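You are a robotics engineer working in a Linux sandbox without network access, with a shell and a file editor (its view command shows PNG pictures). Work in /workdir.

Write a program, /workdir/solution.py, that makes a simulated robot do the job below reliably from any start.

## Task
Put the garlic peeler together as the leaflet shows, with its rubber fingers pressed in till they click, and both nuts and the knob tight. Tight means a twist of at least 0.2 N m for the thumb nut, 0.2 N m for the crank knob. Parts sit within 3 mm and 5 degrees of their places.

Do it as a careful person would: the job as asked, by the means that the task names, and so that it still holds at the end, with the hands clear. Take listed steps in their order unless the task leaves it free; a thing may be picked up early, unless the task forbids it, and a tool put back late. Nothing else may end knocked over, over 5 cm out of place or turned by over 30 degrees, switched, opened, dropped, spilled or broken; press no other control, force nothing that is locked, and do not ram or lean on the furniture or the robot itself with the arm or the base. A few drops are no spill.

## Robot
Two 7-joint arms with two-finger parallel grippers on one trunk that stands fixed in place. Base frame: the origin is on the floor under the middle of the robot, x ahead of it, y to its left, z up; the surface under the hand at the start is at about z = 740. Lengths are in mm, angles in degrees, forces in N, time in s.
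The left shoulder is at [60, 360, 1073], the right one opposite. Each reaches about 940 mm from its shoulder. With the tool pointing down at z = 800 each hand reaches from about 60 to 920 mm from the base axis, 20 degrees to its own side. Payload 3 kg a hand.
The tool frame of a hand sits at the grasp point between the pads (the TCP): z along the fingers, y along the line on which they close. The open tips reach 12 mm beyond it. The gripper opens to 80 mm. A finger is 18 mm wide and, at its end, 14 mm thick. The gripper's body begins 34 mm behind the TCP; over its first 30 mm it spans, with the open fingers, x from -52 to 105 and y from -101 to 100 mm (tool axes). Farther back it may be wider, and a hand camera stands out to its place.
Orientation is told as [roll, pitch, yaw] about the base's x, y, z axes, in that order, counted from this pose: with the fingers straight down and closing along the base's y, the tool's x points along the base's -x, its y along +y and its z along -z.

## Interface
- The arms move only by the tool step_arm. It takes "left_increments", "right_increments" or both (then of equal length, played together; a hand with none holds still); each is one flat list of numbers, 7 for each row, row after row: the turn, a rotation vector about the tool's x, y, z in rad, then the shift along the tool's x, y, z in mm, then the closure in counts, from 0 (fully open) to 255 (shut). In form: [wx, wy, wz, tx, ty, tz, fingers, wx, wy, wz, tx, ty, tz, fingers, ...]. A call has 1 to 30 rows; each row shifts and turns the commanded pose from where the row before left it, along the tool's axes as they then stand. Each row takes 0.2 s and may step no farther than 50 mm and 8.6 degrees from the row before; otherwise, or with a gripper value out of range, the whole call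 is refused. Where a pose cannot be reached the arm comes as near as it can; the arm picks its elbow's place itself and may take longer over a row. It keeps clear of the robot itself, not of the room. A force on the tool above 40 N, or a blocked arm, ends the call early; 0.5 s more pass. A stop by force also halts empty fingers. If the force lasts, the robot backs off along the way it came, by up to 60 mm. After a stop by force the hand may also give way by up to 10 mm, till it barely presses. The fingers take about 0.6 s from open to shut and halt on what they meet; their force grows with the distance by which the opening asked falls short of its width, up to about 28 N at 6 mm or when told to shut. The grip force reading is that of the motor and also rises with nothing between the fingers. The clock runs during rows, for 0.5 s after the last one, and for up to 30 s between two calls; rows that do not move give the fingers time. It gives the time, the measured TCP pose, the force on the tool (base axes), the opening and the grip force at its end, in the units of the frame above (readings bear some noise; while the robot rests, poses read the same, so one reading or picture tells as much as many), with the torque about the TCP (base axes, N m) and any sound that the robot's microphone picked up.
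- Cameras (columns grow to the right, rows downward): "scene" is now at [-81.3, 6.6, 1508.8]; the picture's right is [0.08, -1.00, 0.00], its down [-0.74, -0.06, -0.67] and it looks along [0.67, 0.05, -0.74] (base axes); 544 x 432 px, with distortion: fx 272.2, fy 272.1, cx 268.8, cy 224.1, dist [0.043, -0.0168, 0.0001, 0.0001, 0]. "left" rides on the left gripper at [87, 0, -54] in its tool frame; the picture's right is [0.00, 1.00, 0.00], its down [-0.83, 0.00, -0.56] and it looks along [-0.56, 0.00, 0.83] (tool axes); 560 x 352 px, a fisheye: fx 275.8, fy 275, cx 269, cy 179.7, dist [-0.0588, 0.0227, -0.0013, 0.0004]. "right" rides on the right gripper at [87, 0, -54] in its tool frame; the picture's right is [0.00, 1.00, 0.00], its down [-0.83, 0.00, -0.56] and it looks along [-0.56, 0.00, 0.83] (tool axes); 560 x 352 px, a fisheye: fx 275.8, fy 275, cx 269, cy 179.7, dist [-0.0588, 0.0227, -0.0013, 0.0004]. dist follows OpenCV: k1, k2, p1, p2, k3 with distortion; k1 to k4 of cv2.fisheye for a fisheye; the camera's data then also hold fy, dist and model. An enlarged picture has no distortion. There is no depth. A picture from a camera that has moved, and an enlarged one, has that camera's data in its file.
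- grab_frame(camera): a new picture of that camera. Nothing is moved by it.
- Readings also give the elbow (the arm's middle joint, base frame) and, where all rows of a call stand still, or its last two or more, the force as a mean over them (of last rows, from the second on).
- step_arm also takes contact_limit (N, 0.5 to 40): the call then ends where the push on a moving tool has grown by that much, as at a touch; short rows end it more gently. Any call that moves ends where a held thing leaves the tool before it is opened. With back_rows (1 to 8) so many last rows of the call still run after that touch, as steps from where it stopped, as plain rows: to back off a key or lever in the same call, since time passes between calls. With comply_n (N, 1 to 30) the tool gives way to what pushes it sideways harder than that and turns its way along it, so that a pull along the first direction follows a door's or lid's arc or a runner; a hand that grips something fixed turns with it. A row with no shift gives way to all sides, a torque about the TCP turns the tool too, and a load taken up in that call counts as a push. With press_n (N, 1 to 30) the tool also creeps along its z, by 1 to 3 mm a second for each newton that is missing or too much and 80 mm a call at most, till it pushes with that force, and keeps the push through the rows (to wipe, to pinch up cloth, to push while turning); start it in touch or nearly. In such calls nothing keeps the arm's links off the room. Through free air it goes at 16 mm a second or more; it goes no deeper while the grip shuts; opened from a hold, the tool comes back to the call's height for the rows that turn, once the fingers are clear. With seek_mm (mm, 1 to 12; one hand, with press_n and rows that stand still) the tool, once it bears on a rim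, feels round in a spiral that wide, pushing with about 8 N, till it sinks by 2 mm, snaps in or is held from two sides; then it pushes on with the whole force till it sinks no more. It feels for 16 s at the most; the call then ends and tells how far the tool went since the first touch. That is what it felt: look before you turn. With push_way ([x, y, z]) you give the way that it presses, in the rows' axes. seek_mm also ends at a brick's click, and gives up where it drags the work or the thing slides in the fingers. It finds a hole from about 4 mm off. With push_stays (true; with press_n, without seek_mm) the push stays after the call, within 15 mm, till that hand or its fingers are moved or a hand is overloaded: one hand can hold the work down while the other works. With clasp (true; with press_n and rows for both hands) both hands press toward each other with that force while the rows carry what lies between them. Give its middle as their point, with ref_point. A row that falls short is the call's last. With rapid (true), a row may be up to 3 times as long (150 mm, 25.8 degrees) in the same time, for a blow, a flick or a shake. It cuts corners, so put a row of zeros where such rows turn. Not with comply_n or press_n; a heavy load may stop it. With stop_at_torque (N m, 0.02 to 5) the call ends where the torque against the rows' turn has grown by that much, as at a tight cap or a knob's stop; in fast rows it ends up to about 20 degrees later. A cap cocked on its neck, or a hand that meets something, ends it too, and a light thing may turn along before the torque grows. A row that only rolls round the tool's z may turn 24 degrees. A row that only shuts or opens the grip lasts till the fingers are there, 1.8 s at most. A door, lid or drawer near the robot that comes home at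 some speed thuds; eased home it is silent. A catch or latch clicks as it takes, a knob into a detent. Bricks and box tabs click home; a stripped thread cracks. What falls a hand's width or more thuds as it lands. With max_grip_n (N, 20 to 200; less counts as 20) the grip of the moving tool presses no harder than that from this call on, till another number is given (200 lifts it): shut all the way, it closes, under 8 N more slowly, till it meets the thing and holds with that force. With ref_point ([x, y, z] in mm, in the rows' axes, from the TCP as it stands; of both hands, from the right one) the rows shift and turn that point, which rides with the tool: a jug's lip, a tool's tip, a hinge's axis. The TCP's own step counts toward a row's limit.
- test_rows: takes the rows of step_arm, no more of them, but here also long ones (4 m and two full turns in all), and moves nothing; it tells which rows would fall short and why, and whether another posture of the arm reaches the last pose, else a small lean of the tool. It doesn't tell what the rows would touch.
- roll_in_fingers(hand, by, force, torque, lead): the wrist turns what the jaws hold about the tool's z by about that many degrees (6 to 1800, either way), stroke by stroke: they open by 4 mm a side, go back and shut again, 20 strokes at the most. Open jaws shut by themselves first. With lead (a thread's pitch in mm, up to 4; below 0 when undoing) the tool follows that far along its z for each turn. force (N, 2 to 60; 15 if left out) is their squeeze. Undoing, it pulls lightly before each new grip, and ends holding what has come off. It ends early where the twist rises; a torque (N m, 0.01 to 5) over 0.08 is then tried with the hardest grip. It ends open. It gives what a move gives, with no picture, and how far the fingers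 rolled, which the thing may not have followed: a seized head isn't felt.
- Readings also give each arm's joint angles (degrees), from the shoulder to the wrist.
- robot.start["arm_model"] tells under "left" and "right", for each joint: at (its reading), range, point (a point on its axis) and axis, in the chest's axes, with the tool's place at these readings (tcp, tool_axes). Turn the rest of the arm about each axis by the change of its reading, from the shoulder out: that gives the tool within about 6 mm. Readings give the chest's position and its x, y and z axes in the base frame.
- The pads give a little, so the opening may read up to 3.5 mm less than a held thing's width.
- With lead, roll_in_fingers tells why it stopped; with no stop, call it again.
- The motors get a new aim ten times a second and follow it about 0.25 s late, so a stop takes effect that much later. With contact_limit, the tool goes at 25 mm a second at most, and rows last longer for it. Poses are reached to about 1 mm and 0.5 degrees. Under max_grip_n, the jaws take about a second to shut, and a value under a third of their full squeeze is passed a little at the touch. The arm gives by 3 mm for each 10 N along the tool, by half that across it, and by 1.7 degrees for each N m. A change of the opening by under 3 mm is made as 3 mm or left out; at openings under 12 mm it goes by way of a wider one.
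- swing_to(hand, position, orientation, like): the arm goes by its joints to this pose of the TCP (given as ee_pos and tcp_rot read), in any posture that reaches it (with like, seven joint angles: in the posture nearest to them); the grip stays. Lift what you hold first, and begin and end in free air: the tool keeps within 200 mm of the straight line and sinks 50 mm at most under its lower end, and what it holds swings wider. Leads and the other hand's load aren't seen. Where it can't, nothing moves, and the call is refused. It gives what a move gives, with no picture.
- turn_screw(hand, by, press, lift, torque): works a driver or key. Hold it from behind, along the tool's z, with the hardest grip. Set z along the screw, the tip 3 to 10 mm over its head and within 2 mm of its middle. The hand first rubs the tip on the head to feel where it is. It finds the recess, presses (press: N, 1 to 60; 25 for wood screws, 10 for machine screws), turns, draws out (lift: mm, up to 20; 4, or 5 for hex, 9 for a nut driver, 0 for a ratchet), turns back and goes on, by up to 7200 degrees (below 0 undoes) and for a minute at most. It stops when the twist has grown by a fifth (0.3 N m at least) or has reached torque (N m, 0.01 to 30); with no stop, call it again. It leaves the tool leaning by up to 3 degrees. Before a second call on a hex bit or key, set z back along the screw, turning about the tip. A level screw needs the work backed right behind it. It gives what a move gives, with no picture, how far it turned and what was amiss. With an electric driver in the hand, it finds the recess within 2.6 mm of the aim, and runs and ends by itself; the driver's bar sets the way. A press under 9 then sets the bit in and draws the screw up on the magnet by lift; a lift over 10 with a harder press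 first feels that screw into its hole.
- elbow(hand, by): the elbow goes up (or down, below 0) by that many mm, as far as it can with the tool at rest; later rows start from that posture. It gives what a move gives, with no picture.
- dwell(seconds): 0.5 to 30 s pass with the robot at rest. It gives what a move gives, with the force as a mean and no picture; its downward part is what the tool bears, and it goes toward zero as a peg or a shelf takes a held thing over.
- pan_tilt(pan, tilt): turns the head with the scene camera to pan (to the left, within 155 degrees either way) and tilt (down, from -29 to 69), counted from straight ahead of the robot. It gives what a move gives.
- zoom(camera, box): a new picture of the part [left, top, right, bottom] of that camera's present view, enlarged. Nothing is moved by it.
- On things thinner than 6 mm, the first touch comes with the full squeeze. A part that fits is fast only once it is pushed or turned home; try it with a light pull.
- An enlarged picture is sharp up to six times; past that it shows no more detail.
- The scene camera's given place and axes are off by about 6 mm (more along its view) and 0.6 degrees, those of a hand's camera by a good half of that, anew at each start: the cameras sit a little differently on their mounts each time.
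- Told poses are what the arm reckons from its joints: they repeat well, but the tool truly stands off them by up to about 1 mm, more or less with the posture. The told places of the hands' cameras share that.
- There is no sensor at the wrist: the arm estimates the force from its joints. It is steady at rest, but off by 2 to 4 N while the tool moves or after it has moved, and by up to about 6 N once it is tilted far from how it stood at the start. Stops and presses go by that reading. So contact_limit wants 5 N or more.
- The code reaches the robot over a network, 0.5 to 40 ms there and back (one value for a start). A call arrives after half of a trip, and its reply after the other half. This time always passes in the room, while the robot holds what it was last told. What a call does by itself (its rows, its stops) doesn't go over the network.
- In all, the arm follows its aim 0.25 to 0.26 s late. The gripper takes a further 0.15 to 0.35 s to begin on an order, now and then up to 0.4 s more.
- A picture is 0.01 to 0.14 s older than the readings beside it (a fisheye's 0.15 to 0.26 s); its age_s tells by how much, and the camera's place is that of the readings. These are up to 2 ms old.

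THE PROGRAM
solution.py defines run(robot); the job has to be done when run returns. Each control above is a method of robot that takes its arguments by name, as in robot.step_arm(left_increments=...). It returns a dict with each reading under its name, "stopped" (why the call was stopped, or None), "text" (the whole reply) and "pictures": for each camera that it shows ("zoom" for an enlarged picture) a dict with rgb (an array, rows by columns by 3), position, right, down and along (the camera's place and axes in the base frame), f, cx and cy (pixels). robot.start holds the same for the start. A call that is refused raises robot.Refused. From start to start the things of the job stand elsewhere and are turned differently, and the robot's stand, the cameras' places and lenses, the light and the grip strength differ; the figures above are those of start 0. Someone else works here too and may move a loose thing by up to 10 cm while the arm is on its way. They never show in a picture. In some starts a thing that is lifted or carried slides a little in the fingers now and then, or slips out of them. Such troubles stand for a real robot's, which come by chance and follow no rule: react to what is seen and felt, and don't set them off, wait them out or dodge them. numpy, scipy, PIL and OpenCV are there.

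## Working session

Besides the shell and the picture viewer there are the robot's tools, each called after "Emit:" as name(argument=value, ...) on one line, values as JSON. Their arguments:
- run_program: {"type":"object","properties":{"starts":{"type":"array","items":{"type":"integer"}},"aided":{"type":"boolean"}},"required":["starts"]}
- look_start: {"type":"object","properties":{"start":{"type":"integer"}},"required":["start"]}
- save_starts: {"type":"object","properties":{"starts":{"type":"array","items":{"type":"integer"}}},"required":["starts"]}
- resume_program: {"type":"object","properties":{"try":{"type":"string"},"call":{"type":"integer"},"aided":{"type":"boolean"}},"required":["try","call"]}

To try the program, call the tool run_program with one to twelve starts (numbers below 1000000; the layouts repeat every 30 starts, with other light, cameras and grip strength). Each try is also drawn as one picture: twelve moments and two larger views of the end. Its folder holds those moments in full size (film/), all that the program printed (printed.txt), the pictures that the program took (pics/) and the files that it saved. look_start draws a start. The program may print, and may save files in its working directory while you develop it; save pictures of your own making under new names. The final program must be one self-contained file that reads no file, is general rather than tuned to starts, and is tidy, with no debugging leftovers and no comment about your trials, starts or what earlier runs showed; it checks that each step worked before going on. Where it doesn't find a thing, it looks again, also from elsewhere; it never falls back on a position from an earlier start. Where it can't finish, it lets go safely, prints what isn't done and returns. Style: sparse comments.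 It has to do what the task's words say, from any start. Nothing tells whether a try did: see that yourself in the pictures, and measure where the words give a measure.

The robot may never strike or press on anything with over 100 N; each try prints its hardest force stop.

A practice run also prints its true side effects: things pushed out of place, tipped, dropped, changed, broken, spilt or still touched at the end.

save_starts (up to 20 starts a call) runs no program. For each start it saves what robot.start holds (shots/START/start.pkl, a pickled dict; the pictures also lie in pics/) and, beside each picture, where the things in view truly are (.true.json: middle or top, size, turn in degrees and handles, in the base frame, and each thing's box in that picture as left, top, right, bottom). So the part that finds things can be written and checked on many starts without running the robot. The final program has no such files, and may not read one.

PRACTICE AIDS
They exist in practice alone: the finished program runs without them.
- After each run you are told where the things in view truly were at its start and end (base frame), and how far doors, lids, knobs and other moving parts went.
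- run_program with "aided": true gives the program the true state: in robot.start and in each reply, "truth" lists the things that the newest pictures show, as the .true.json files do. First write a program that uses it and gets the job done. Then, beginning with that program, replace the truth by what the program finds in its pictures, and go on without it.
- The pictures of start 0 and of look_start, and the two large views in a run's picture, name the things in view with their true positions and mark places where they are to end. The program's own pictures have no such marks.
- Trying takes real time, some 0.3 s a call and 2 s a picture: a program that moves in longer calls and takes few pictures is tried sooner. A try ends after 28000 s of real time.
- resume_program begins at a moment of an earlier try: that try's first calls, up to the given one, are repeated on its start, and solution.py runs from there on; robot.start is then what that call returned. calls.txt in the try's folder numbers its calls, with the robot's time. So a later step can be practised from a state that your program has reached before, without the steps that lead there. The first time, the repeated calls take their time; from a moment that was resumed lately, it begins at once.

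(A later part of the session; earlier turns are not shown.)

View /workdir/v/a.png

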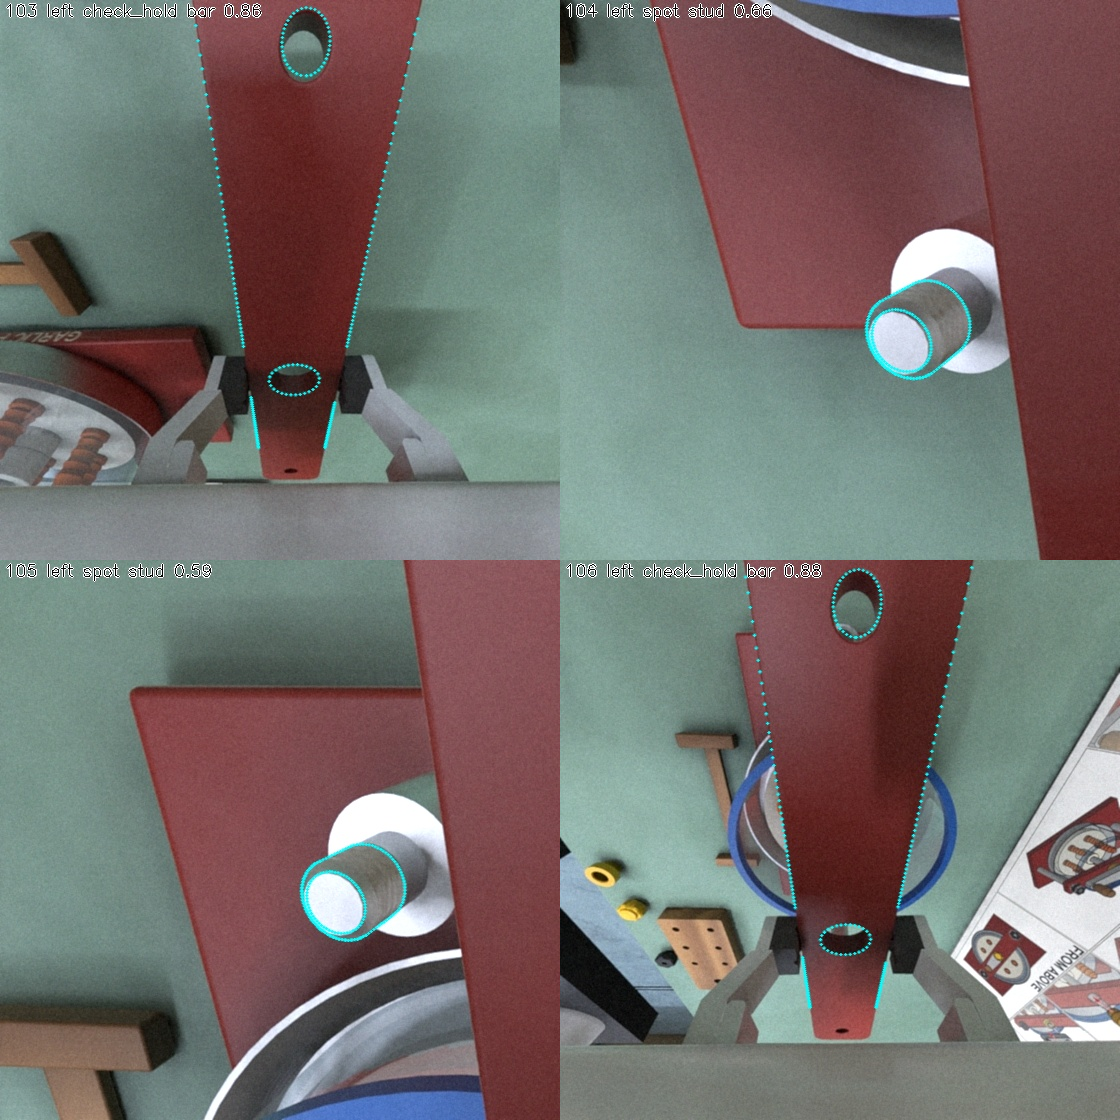

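```bash
cd /workdir; ls; wc -l src/*.py; ls runs | tail -20
```

```text
dev
mont.py
pics
runs
shots
solution.py
src
start0
v
  301 src/a_shapes.py
  214 src/b_vision.py
  178 src/c_survey.py
  322 src/d_arm.py
  154 src/e_plan.py
  349 src/f_job.py
  303 src/g_steps.py
 1821 total
027_start7
027_start8
027_start9
028_start9
029_start11
029_start12
029_start14
029_start9
030_start12
030_start14
030_start2
030_start4
031_start1
031_start11
031_start15
031_start16
031_start17
031_start18
031_start19
031_start9
```

```bash
cd /workdir; cat src/g_steps.py
```

```text
# ---------------------------------------------------------------- the steps of the leaflet

STEPS = ['pan', 'rotor'] + ['finger'] * 6 + ['shaft', 'drum', 'bar', 'nut', 'nut', 'bush', 'crank', 'knob']
PITCH = 1.5

# What a part is centred by, and its height over the table. Counted from its place: how high it is clear of all,
# where it can first meet something, and how far it has to sink by a light touch. Last, the push that it gets.
Seat = namedtuple('Seat', 'on height clear contact entered push')
SEATS = {
    'pan': Seat('base', 14, 38, 11, 8, 0),
    'rotor': Seat('base', 25, 27, 17, 3, 18),
    'finger': Seat('rotor', 27, 16, 8, 2, 30),
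    'shaft': Seat('rotor', 45.5, 45, 14.1, 3, 20),
    'drum': Seat('rotor', 18.5, 124, 18, 8, 0),
    'bar': Seat('base', 92, 50, 24, 3, 12),
    'nut': Seat('base', 102, 24, 14, 11.5, 10),
    'bush': Seat('bar', 92, 50, 28, 3, 28),
    'crank': Seat('shaft', 110, 32, 11, 3, 20),
    'knob': Seat('shaft', 122, 22, 11, 9.5, 10),
}
CRANK_STOP = shift(77, -27.5, 144) @ facing(180, -80)


class Assembly(Workbench):
    def support(self, kind):
        return next((thing for thing in self.all(SEATS[kind].on) if thing.fitted), self.first('base'))

    def goals(self, kind):
        """The poses that a part of this kind may take next."""
        support = self.support(kind)
        T = flat(*support.place[:2], TABLE + SEATS[kind].height, bearing(support.pose[:, 0]))
        if kind in COUNTS:
            places = [T @ shift(*p) for p in (ROTOR_HOLES if kind == 'finger' else ((POST, 0), (-POST, 0)))]
            taken = [thing.place for thing in self.all(kind) if thing.fitted]
            places = [U for U in places if all(norm(U[:2, 3] - p[:2]) > 15 for p in taken)]
            return turned(max(places, key=lambda U: U[0, 3]), 15)
        return turned(T, {'crank': 60, 'knob': 20}.get(kind, SYMMETRY[kind]))

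    def best_goal(self, arm, thing, grip):
        goals = [shift(z=2) @ T for T in self.goals(thing.kind)]
        _, goal = easiest(arm, goals, grip, thing, SEATS[thing.kind].clear + 20)
        return None if goal is None else shift(z=-2) @ goal

    def planner(self, thing, arms):
        """How to take a part: to fit it, to pass it to the other hand, or to tip it up."""
        kind = thing.kind
        if lean(thing.pose) < 45 and kind != 'finger':
            return choose(arms, thing, self.goals(kind), GRIPS[kind], SEATS[kind].clear + 20)
        if kind not in FROM_THE_TOP:
            return choose(arms, thing, None, tumbled_pinches(thing, (48, 43)))
        givers = [arm for arm in arms if self.best_goal(arm.other, thing, FROM_THE_TOP[kind]) is not None]
        return choose(givers, thing, None, GRIPS[kind] if kind == 'finger' else tumbled_pinches(thing, (0,)))

    def clear_ahead(self, kind):
        """Sets aside what could no longer be gripped once the next part is in its place."""
        goal = self.goals(kind)[0]
        for other in [part for part in self.loose() if norm(part.place - goal[:3, 3]) < 260] * 2:
            fitted = {part: goal for part in self.loose([kind]) if part is not other}
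            alone = {part: AWAY for part in self.loose() if part is not other} | fitted
            if fitted and other.kind != 'shaft' and not suppose(alone, self.grippable, other):
                self.set_aside(other, lambda: suppose(fitted, self.planner, other, self.arms))

    def fetch(self, kind):
        """Gets a part of this kind into the hand that will fit it."""
        parts = self.loose([kind])
        if not parts:
            raise Trouble(f'a {kind} is not to be seen')
        parts = [part for part in parts if part.bounds[0, 2] > TABLE + 25] or parts
        self.clear_ahead(kind)
        for _ in range(10):
            thing = cheapest(parts, lambda part: self.planner(part, self.arms))
            if not thing:
                thing = cheapest(parts, self.grippable) or parts[0]
                self.set_aside(thing, lambda: self.planner(thing, self.arms))
                continue
            plan = self.take(thing, lambda arms: self.planner(thing, arms))
            if plan and lean(thing.pose) < 45:
                return plan.arm
            if plan and kind in FROM_THE_TOP:
                return self.hand_over(plan.arm)
            if plan:
                self.put_anywhere(plan.arm, facing(0, -24 if lean(thing.pose) < 135 else -31) @ plan.arm.hold)
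        raise Trouble(f'the {kind} is out of reach')

    def hand_over(self, giver):
        """Passes a part that lay flat to the other hand, which takes it from its top."""
        taker, thing = giver.other, giver.load
        grip = FROM_THE_TOP[thing.kind]
        for z, x in [(z, x) for z in range(830, 980, 30) for x in (470, 430, 510)]:
            offer = shift(x, 0, z) @ facing(-90 * giver.sign, -45)
            reach = offer @ giver.hold @ grip.tool
            if giver.room(offer) > 15 and min(self.clearance(reach @ shift(*back), 30, [thing])
                                              for back in ((0, 0, 0), (-45, 0, -70))) > 15:
                break
        giver.travel(offer)
        self.check_hold(giver)
        thing.pose = giver.pose @ giver.hold
        taker.open(28, wait=False)
        taker.travel(thing.pose @ grip.tool @ shift(z=-130))
        try:
            self.receive(taker, thing, grip)
        except Trouble:
            taker.open(28)
            taker.withdraw(100)
            taker.park()
            raise
        giver.open(28)
        taker.load = thing
        giver.withdraw(120)
        giver.park()
        return taker

    def receive(self, taker, thing, grip):
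        reach, views, period = thing.pose @ grip.tool, [], thing.shape.period
        for back in ((-45, 0, -70), (0, 0, -30)):
            taker.glide(reach @ shift(*back), 30)
            views.append(taker.look(apply(thing.pose, thing.shape.points), 8, thing)[0])
            slack = (3, 3, 1.5, 1, 1, 0.01 + period / 20)
            thing.pose, share = locate(views[-1], thing.shape, thing.pose, 4, period / 2, slack, reach)
            if share < 0.35:
                raise Trouble(f'the {thing.kind} is not seen by the other hand')
        thing.pose, _ = refine(views, thing.shape, thing.pose, reach, (3, 3, 3, 2, 2, 0.01), 1.5)
        roll = bearing((inv(thing.pose) @ reach)[:, 0])
        reach = thing.pose @ turn('z', roll) @ grip.tool
        taker.glide(reach @ shift(z=-22))
        taker.trim(reach @ shift(z=-22))
        if not taker.slide(reach[:3, 3] - taker.pose[:3, 3], 4, contact_limit=8):
            raise Trouble('the hands met')
        taker.hold = inv(taker.pose) @ thing.pose
        taker.shut()
        if taker.width < 8:
            raise Trouble(f'the other hand missed the {thing.kind}')

    def sight_seat(self, arm, kind, goal):
        """Measures what the part is to sit on; returns the goal as corrected."""
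        support, tool = self.support(kind), goal @ inv(arm.hold)
        relative = inv(support.pose) @ goal
        if kind == 'bar':
            ends = []
            for x in (-POST, POST):
                self.measure(arm, support, tool, 'stud', shift(x))
                ends.append(apply(support.pose, (x, 0, 0)))
            support.move(flat(*np.mean(ends, 0), bearing(ends[1] - ends[0])))
        else:
            marks = {'pan': ('boss',), 'rotor': ('boss',), 'nut': ('stud', shift(relative[0, 3])),
                     'bush': ('bearing',), 'knob': ('stud', shift(z=-28.5))}
            self.measure(arm, support, tool, *marks.get(kind, ()))
        return support.pose @ relative

    def insert(self, arm):
        """Brings the load down into its place, or onto its thread; returns that place."""
        thing = arm.load
        seat = SEATS[thing.kind]
        for _ in range(3):
            self.check_hold(arm)
            goal = self.best_goal(arm, thing, Grip(inv(arm.hold), arm.girth, 0))
            if goal is None:
                break
            goal = self.sight_seat(arm, thing.kind, goal)
            arm.travel(shift(z=seat.clear) @ goal @ inv(arm.hold))
            self.check_hold(arm)
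            if thing.kind in THREADED and (norm(arm.hold[:2, 3]) > 2.5 or lean(arm.hold) < 175):
                break
            arm.glide(shift(z=seat.clear) @ goal @ inv(arm.hold))
            self.snapped = False
            self.lower(arm, goal, seat.contact)
            if seat.push and thing.place[2] - goal[2, 3] > seat.entered:
                arm.seek(seat.push)
            if thing.place[2] - goal[2, 3] < seat.entered and self.press_home(arm):
                return goal
            arm.slide((0, 0, goal[2, 3] + seat.clear - thing.place[2]), 5, 3)
        raise Trouble(f'the {thing.kind} does not go in')

    def press_home(self, arm):
        """Pushes the load home and tells whether it is; a finger has to click."""
        kind = arm.load.kind
        if kind == 'finger':
            for force in (18, 31):
                if not self.snapped:
                    arm.press(force)
            return self.snapped
        if SEATS[kind].push and kind not in THREADED:
            arm.press(SEATS[kind].push)
        return True

    def crank_stop(self, helper):
        """A pose in which the shut jaws keep the crank from going round, near the line of the posts."""
        base = self.first('base').pose
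        base = base @ turn('z', 0 if base[1, 0] * helper.sign > 0 else 180)
        for a in sorted(range(-90, 91, 6), key=abs):
            stop = base @ turn('z', a) @ CRANK_STOP
            way = [stop @ shift(z=-back) for back in (0, 20, 50, 110)]
            if all(self.clearance(T, 0) > 2 and helper.strain(T) < 2 for T in way):
                return stop
        raise Trouble('the crank cannot be held')

    def screw_on(self, arm, goal):
        """Turns the load down and tells whether it got tight; for the knob the other hand holds the crank."""
        helper = arm.other if arm.load.kind == 'knob' else None
        if not helper:
            return self.turn_down(arm, goal)
        stop = self.crank_stop(helper)
        helper.counts = 255
        helper.travel(stop @ shift(z=-110))
        try:
            helper.slide(stop[:3, 3] - helper.pose[:3, 3], 8, contact_limit=8)
            return self.turn_down(arm, goal)
        finally:
            helper.withdraw(110)
            helper.park()

    def turn_down(self, arm, goal):
        thing, left = arm.load, arm.load.place[2] - goal[2, 3]
        upright = arm.coordinates(goal @ GRIPS[thing.kind][0].tool) * (1, 1, 1, 0, 0, 0) + (0, 0, 0, 0, 0, 40)
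        upright = shift(*-goal[:3, 3]) @ arm.from_coordinates(upright)
        for angle in (720, 720, 720, 360, 360, 360):
            arm.open(42, wait=False)
            reply = self.call('roll_in_fingers', hand=arm.side, by=angle, force=25, torque=0.28, lead=PITCH)
            left = max(0, left - PITCH * reply['fingers rolled'] / 360)
            thing.pose = shift(*thing.place[:2], goal[2, 3] + left)
            arm.glide(shift(*thing.place) @ upright)
            if (reply['stopped'] or left < 1) and self.tighten(arm, thing, upright):
                return left < 3
        return False

    def tighten(self, arm, thing, upright):
        """Twists until, twice running, the torque has risen or the part has stayed behind the slipping jaws."""
        firm, stopped, before = 0, False, np.nan
        for _ in range(7):
            view, _ = arm.look(apply(thing.pose, thing.shape.points), 10, thing)
            T, share = locate(view, thing.shape, thing.pose, 6, 30, (6, 6, 0.5, 0.01, 0.01, 3))
            angle = bearing(T[:, 0]) if share > FOUND else np.nan
            firm = firm + 1 if stopped or abs(wrap(angle - before, 60)) < 11 else 0
            if share > FOUND:
                thing.pose = flat(*T[:2, 3], thing.place[2], angle)
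            if firm == 2:
                return True
            arm.trim(shift(*thing.place) @ upright)
            stopped, before = arm.twist(), angle
            arm.glide(shift(*thing.place) @ upright)
        return False

    def fit(self, kind):
        for _ in range(2):
            arm = self.fetch(kind)
            thing = arm.load
            goal = self.insert(arm)
            if kind in THREADED and not self.screw_on(arm, goal):
                print(f'Not done: the {kind} does not get tight')
            self.let_go(arm, arm.girth + PLAY + 2)
            if kind not in THREADED:
                thing.pose = goal
            if kind in THREADED or kind == 'finger' or self.sits(arm, thing):
                thing.pose = shift(z=goal[2, 3] - thing.place[2]) @ thing.pose
                thing.fitted = self.support(kind).fitted = True
                return self.support(kind).riders.append(thing)
        raise Trouble(f'the {kind} does not sit in its place')

    def sits(self, arm, thing):
        place = thing.place
        self.spot(arm, thing, 9, 6)
        return norm(thing.place - place) < 4.5

    def persist(self, step, *arguments):
        """Does a step; after trouble it frees the hands, looks at the table anew and tries again."""
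        self.doubts.clear()
        for attempt in range(8):
            try:
                if attempt:
                    self.free_hands()
                    self.survey()
                return step(*arguments)
            except (Trouble, self.robot.Refused) as trouble:
                print(f'Trouble: {trouble}')
                if isinstance(trouble, Lost):
                    self.strayed.add(trouble.thing.kind)
        raise Trouble('giving up')

    def free_hands(self):
        for arm in self.arms:
            if arm.load:
                arm.other.park()
                self.put_back(arm)
        for arm in self.arms:
            arm.park()


def run(robot):
    job = Assembly(robot)
    done = 0
    try:
        job.persist(job.get_bearings)
        for kind in STEPS:
            job.persist(job.fit, kind)
            done += 1
    except Trouble:
        print('Not done:', ', '.join(STEPS[done:]))
    try:
        job.persist(job.free_hands)
    except Trouble:
        print('Not done: clearing the hands')
```

```bash
cd /workdir; cat src/f_job.py
```

```text
# ---------------------------------------------------------------- finding, taking and putting down

COUNTS = {'finger': 6, 'nut': 2}
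THREADED = ('nut', 'knob')
FOUND = 0.45


class Workbench(Cell):
    def first(self, kind):
        if not self.all(kind):
            raise Trouble(f'the {kind} is not to be seen')
        return self.all(kind)[0]

    def loose(self, kinds=GRIPS):
        return [thing for thing in self.things if thing.kind in kinds and not thing.fitted]

    def missing(self):
        return [kind for kind in PATCHES for _ in range(COUNTS.get(kind, 1) - len(self.all(kind)))]

    def scene_views(self):
        for arm in self.arms:
            arm.park()
        self.call('pan_tilt', pan=3, tilt=50)
        self.call('dwell', seconds=0.5)
        whole = View(self.robot.grab_frame(camera='scene')['pictures']['scene'], self.scene)
        views = []
        for xs in ((190, 560), (540, 980)):
            for ys in ((-660, -180), (-200, 280), (260, 740)):
                uv = whole.project([(x, y, z) for x in xs for y in ys for z in (TABLE, TABLE + 60)])
                low, high = np.maximum(uv.min(0) - 2, 0), np.minimum(uv.max(0) + 2, whole.rgb.shape[1::-1])
                views.append(View(self.zoom(self.scene, low, high), self.scene))
        return views

    def take_stock(self, views):
        """Renews what is known of the loose things."""
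        self.top = Chart(views)
        self.things = [thing for thing in self.things if thing.fitted]
        self.things += filter(None, [self.top.leaflet()])
        self.add_missing(self.top)

    def add_missing(self, chart):
        for thing in self.things:
            chart.account(thing)
        for kind in self.missing():
            thing = (kind != 'shaft' or kind in self.strayed) and chart.find(kind, self.things, self.doubts[kind])
            if thing:
                if kind in self.strayed and thing.radius < 50:
                    self.perch(thing, chart.clearest(thing.place).pose[:3, 3])
                self.things.append(thing)
                self.add_belongings(thing, self.strayed)

    def perch(self, thing, eye):
        """Raises a small part along the line of sight onto what would otherwise hide it."""
        centre = apply(thing.pose, thing.shape.centre)
        ray = (eye - centre) / (eye - centre)[2]
        below = [other for other in self.things if other.kind in ('base', 'pan', 'rotor', 'bar', 'block')]
        for lift in np.arange(36, 4, -1.0):
            foot = centre + lift * ray - (centre[2] - TABLE + 1) * UP
            if any(other.distance(foot[None])[0] < 0.5 for other in below):
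                thing.pose = shift(*lift * ray) @ thing.pose
                return

    def add_belongings(self, thing, but=()):
        thing.riders = [part for part in belongings(thing) if not self.all(part.kind) and part.kind not in but]
        self.things += thing.riders

    def look_around(self):
        """Searches with the hands' cameras for what the head's camera has not found."""
        for arm in self.arms:
            for x, y in ((720, 200), (440, 200), (440, 440), (720, 440)):
                centre = np.array([x, y * arm.sign, TABLE])
                tool = facing(0, -25)
                tool = shift(*(centre - (tool @ arm.eye @ shift(z=340))[:3, 3])) @ tool
                if self.missing() and arm.strain(tool) < 1.5 and arm.room(tool) > 25:
                    arm.travel(tool)
                    self.add_missing(Chart([arm.look(centre[None], 400, None)[0]]))
            arm.park()
        if self.all('block') and not self.all('shaft'):
            self.add_belongings(self.first('block'))

    def survey(self):
        self.take_stock(self.scene_views())
        self.look_around()

    def get_bearings(self):
        """Finds everything, and the errors in the three cameras' mounts."""
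        views = self.scene_views()
        self.take_stock(views)
        marks = sorted([self.first('rotor'), self.first('block')], key=lambda thing: -thing.place[1])
        marks.append(self.first('base'))
        seen = [(self.top.clearest(thing.place), thing.shape, thing.pose) for thing in marks]
        for arm, thing in zip(self.arms, marks):
            self.calibrate_hand(arm, thing)
            if arm.sign * marks[2].place[1] >= 0:
                self.measure(arm, marks[2], facing(0))
            arm.park()
        misfit, _ = calibrate(self.scene, seen, [thing.pose for thing in marks])
        if misfit > 4:
            raise Trouble('the cameras disagree')
        self.take_stock(views)
        self.first('base').move(resting('base', *marks[2].place[:2], bearing(marks[2].pose[:, 0])))
        self.look_around()

    def calibrate_hand(self, arm, thing):
        sightings = []
        azimuth = arm.coordinates(thing.pose @ facing(0))[1]
        for yaw, pitch in ((60, 0), (0, 25), (-30, 0), (-120, 0)):
            tools = []
            for a, p in product((0, 20, -20), (0, -15, 15, -35)):
                tool = facing(azimuth + (yaw + a) * arm.sign, pitch + p)
                tool = shift(*(thing.place - apply(tool @ arm.eye, (0, 0, 140 + 1.3 * thing.shape.radius)))) @ tool
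                if arm.room(tool) > 25:
                    tools.append((arm.strain(tool) + abs(a) / 50 + abs(p) / 40, tool))
            cost, tool = min(tools, key=lambda pair: pair[0], default=(np.inf, None))
            if cost < np.inf:
                arm.travel(tool)
                view, _ = arm.look(apply(thing.pose, thing.shape.points), 14 if sightings else 35, thing)
                T, share = locate(view, thing.shape, thing.pose, 14 if sightings else 35, 6, (9, 9, 9, 1, 1, 3))
                if share < FOUND:
                    raise Lost(thing, 'is not where it was')
                thing.move(resting(thing.kind, *T[:2, 3], bearing(T[:, 0])))
                sightings.append((view, thing.shape, T))
        for _ in range(3 if len(sightings) >= 3 else 0):
            misfit, T = calibrate(arm.camera, sightings)
            if misfit < 0.3:
                return thing.move(T)
            sightings = [(view, shape, locate(view, shape, T, 5, 0, (9, 9, 9, 1, 1, 3))[0])
                         for view, shape, _ in sightings]
        if len(sightings) < 3 or misfit > 0.8:
            raise Trouble(f'the {arm.side} camera could not be checked')
        thing.move(T)

    def spot(self, arm, thing, span, sweep, shape=None, offset=np.eye(4), earlier=None):
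        """Looks at a thing, or at a mark on it, from where the hand is; an earlier view adds the height."""
        shape = shape or thing.shape
        T = thing.pose @ offset
        stray = thing.kind in self.strayed and thing in self.loose()
        doubt = stray and not thing.seen
        view, _ = arm.look(apply(T, shape.points), span + (shape.radius / 2 + 15 if doubt else 4), thing)
        lying = 45 < lean(T) < 165
        twist = 3.0 if shape.period or lying else 0.01
        frame = shift(*apply(T, shape.centre))
        tries = [T, nudge(frame, (0, 0, 0, 0, 0, 180)) @ T] if lying and not thing.seen else [T]
        tries += [T @ SAGGING] if thing.kind == 'crank' and T[2, 3] > TABLE + 100 else []
        U, share = max((locate(view, shape, U, span, sweep * (twist > 1), (6, 6, 1, 0.01, 0.01, twist))
                        for U in tries), key=lambda fit: fit[1])
        if doubt and share < 0.78:
            U, share = max((U, share), self.examine(view, thing), key=lambda fit: fit[1])
        if share < (0.3 if stray and not doubt else FOUND):
            self.doubts[thing.kind].append(apply(T, shape.centre))
            raise Lost(thing, 'is not where it was')
        if earlier and norm(apply(U, shape.centre)[:2] - frame[:2, 3]) < (6 if stray else 2.5):
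            tilt = 2.0 if stray else 0.01
            U, _ = refine([earlier, view], shape, U, frame, (6, 6, 3, tilt, tilt, twist), 3 if stray else 1.5)
        if thing.fitted or thing.kind == 'base':
            U[2, 3] = T[2, 3]
        thing.move(U @ inv(offset))
        thing.seen = True
        return view

    def examine(self, view, thing):
        """Fits a part that may have fallen: whichever way up, on the table or on top of something."""
        kind = thing.kind
        stances, anchor, _ = TUMBLES.get(kind, ([], None, 0))
        anchor = anchor if kind == 'crank' else thing.shape.centre
        seen_at = apply(thing.pose, anchor)
        ray = self.head - seen_at
        fits, expected = [], max(0, thing.bounds[0, 2] - TABLE)
        for height in [expected] + [z for z in (0, 12, 24) if abs(z - expected) > 5]:
            for T in [thing.pose if kind == 'finger' else np.eye(4)] + stances:
                T = shift(z=height) @ set_down(thing, T)
                point, shape, level = apply(T, anchor), shape_of(kind, T), abs(T[2, 2]) > 0.99
                T = shift(*(seen_at + ray / ray[2] * (point[2] - seen_at[2]) - point)) @ T
                sweep = min(shape.period / 2, 14 if kind == 'bar' else 180) if level else 180
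                tilt = 0.01 if level and not height else 3
                T, _ = locate(view, shape, T, 22, sweep, (6, 6, 3, tilt, tilt, 3), shift(*apply(T, anchor)))
                T, share = refine([view], shape, T, T @ shift(*shape.centre),
                                  (2, 2, 2, tilt, tilt, 12 if shape.period == 60 else tilt), 1.2)
                lift = apply(T, thing.cloud)[:, 2].min() - TABLE
                fits.append((T, share - max(abs(lift - expected) / 300, (-5 - lift) / 15)))
            if max(share for _, share in fits) > 0.65:
                break
        return max(fits, key=lambda fit: fit[1])

    def measure(self, arm, thing, tool, mark=None, offset=np.eye(4)):
        """Goes and looks, with the hand turned like the tool."""
        shape = SHAPES[mark or thing.kind]
        arm.travel(viewpoint(arm, tool, thing, shape, thing.pose @ offset))
        sweep = 30 if shape.period == 60 or thing.kind == 'finger' else 14
        return self.spot(arm, thing, max(12, shape.radius / 4), sweep, shape, offset)

    def take(self, thing, planner):
        """Lifts a thing as the planner says, once it and its close neighbours have been seen from near by."""
        arm, grip, pose, _, _ = required(planner(self.arms), thing)
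        arm.other.park()
        arm.open(grip.width + PLAY, wait=False)
        hand = apply(pose @ grip.tool, np.vstack(jaws(grip.width + PLAY) + [PALM]))
        for other in self.things:
            if other is not thing and other.shape and not other.seen and other.distance(hand).min() < 6:
                self.measure(arm, other, pose @ grip.tool)
        view = self.measure(arm, thing, pose @ grip.tool)
        plan = planner([arm])
        if not plan:
            return None
        grip, thing.pose = plan.grip, plan.pose
        arm.open(grip.width + PLAY, wait=False)
        rise = max(36, thing.bounds[1, 2] + 25 - (thing.pose @ grip.tool)[2, 3])
        arm.travel(shift(z=rise) @ thing.pose @ grip.tool)
        self.spot(arm, thing, 5, 5, earlier=view)
        self.grasp(arm, thing, grip, rise - 10)
        return plan

    def grasp(self, arm, thing, grip, rise):
        tool = thing.pose @ grip.tool
        arm.glide(shift(z=rise) @ tool)
        arm.trim(shift(z=rise) @ tool)
        reached = arm.slide((0, 0, tool[2, 3] - arm.pose[2, 3]), 5, contact_limit=9)
        if reached or arm.pose[2, 3] - tool[2, 3] < 2.5:
            arm.shut()
        squared = thing.kind == 'finger' and grip.width < 30
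        if abs(arm.width - (14 if squared else grip.width)) > 5:
            arm.shunned.append((tool, 5, 7))
            self.let_go(arm, grip.width + PLAY)
            raise Lost(thing, 'could not be gripped')
        for other in self.things:
            other.riders = [rider for rider in other.riders if rider is not thing]
        for rider in thing.riders:
            rider.fitted = True
        if squared:
            skew = wrap(bearing(arm.pose[:, 1]) + 90 - bearing(thing.pose[:, 2]), 180)
            thing.pose = nudge(shift(*arm.pose[:3, 3]), (0, 0, 0, 0, 0, skew)) @ thing.pose
        arm.load, arm.hold = thing, inv(arm.pose) @ thing.pose
        thing.origin, thing.riders = thing.pose, []
        arm.slide((0, 0, 25), 6, 0)
        arm.slide((0, 0, 15), 10, 3)

    def check_hold(self, arm):
        """Sees how the part sits in the fingers."""
        thing = arm.load
        view, tool = arm.look(apply(arm.pose @ arm.hold, thing.shape.points), 10, thing)
        twist = 3.0 if thing.shape.period or thing.kind == 'finger' else 1.0
        held = tool @ arm.hold
        spins = thing.kind in THREADED or thing.kind == 'shaft' and lean(thing.origin) > 45 and lean(arm.hold) > 150
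        T, share = locate(view, thing.shape, held, 3, 30 if spins else 3, (3, 2, 0.3, 1, 2, twist), tool)
        held = held @ turn('z', bearing((inv(held) @ T)[:, 0])) if spins else held
        for drop in (0, 8, 16, 24):
            if share < 0.55 or not drop and norm(apply(T - held, thing.shape.centre)) > 2.5:
                U, better = locate(view, thing.shape, shift(z=-drop) @ held, 6, 18, (4, 4, 1, 1, 1, 6),
                                   tool @ turn('x', 90))
                if better > share + 0.12:
                    T, share = U, better
        slide = inv(T) @ held
        if share >= FOUND:
            arm.hold = inv(tool) @ T
        if share < FOUND or norm(apply(slide - np.eye(4), inv(arm.hold)[:3, 3])) > 7 or angle_between(T, held) > 12:
            raise Trouble(f'the {thing.kind} has slid in the hand')

    def lower(self, arm, goal, contact):
        """Lowers the load until it is in its place or bears on something."""
        tool = goal @ inv(arm.hold)
        arm.glide(shift(z=contact + 3.5) @ tool, 8)
        arm.trim(shift(z=contact + 3.5) @ tool, arm.hold[:3, 3])
        arm.slide((0, 0, tool[2, 3] - 1.5 - arm.pose[2, 3]), 1.5, contact_limit=9)

    def let_go(self, arm, opening):
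        arm.open(opening)
        arm.slide((0, 0, 20), 7, 0)
        arm.slide((0, 0, 25), rest=3)

    def put_down(self, arm, goal):
        thing = arm.load
        arm.travel(shift(z=40) @ goal @ inv(arm.hold))
        self.lower(arm, goal, 30)
        self.let_go(arm, arm.girth + PLAY)
        thing.pose, thing.seen = shift(z=goal[2, 3] - thing.place[2]) @ thing.pose, False

    def put_anywhere(self, arm, stance):
        """Lets the load go just over a free spot, turned like the stance; it may fall over there."""
        thing = arm.load
        palm = apply(set_down(thing, stance) @ inv(arm.hold), PALM)
        for T in self.free_spots(thing, stance, 45):
            T = shift(z=max(3, TABLE + 3 - palm[:, 2].min())) @ T
            if effort(arm, T @ inv(arm.hold), arm.girth + PLAY, thing, 100) < 2.5:
                self.put_down(arm, T)
                return self.strayed.add(thing.kind)
        self.put_down(arm, thing.origin)

    def put_back(self, arm):
        """Puts the load down where it came from, or else on a free spot."""
        thing = arm.load
        _, goal = easiest(arm, alike(thing, thing.origin), Grip(inv(arm.hold), arm.girth, 0), thing)
        if goal is not None:
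            self.put_down(arm, goal)
        else:
            self.put_anywhere(arm, turn('y', 35) if thing.kind in FROM_THE_TOP else facing(0) @ arm.hold)

    def free_spots(self, thing, stance, step):
        """Poses on the bare table, the roomiest and handiest first."""
        spots = []
        for yaw in range(0, 360, step):
            T = set_down(thing, turn('z', yaw) @ stance)
            area = apply(T, thing.cloud[::2])
            for x in range(300, 721, 30):
                for y in range(-420, 421, 30):
                    gap = self.gap(area + (x, y, 0), [thing])
                    if gap > 10 and self.top.on_table(ring(thing.radius + 30, TABLE, x, y)):
                        cost = np.hypot(x - 480, y) / 400 + norm(thing.place[:2] - (x, y)) / 800 - gap / 40
                        spots.append((cost + 0.25 * self.luck.random(), shift(x, y) @ T))
        return [T for _, T in sorted(spots, key=lambda spot: spot[0])]

    def set_aside(self, thing, usable):
        """Moves a thing to a free spot at which it is usable."""
        arms = [arm for arm in self.arms if choose([arm], thing, None, any_grip(thing))]
        if not arms:
            return self.make_room(thing)
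        stance = thing.pose if toppled(thing) else np.eye(4) if thing.kind != 'finger' else inv(LYING)
        for T in self.free_spots(thing, stance, 45 if len(alike(thing, stance)) < 3 else 360)[:200]:
            def planner(arms):
                return choose(arms, thing, alike(thing, T), any_grip(thing))

            then = suppose({thing: T}, usable)
            if then and then.cost < (4.5 if toppled(thing) else 2) and planner(arms):
                plan = self.take(thing, planner)
                return plan and self.put_down(plan.arm, plan.goal @ plan.grip.tool @ plan.arm.hold)
        raise Trouble(f'there is no spot for the {thing.kind}')

    def grippable(self, thing):
        return choose(self.arms, thing, None, any_grip(thing))

    def make_room(self, thing):
        """Moves a neighbour that keeps the hands from a thing."""
        neighbours = sorted(self.loose(), key=lambda other: other.distance(thing.place[None])[0])[1:6]
        for other in sorted(neighbours, key=lambda other: other.kind == 'shaft'):
            if suppose({other: AWAY}, self.grippable, thing) and self.grippable(other):
                return self.set_aside(other, lambda: self.grippable(thing) and self.grippable(other))
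        raise Trouble(f'the {thing.kind} is out of reach')


def cheapest(things, planner):
    plans = [(planner(thing), thing) for thing in things]
    return min((pair for pair in plans if pair[0]), key=lambda pair: pair[0].cost, default=(None, None))[1]


def required(plan, thing):
    if not plan:
        raise Trouble(f'the {thing.kind} is out of reach')
    return plan
```

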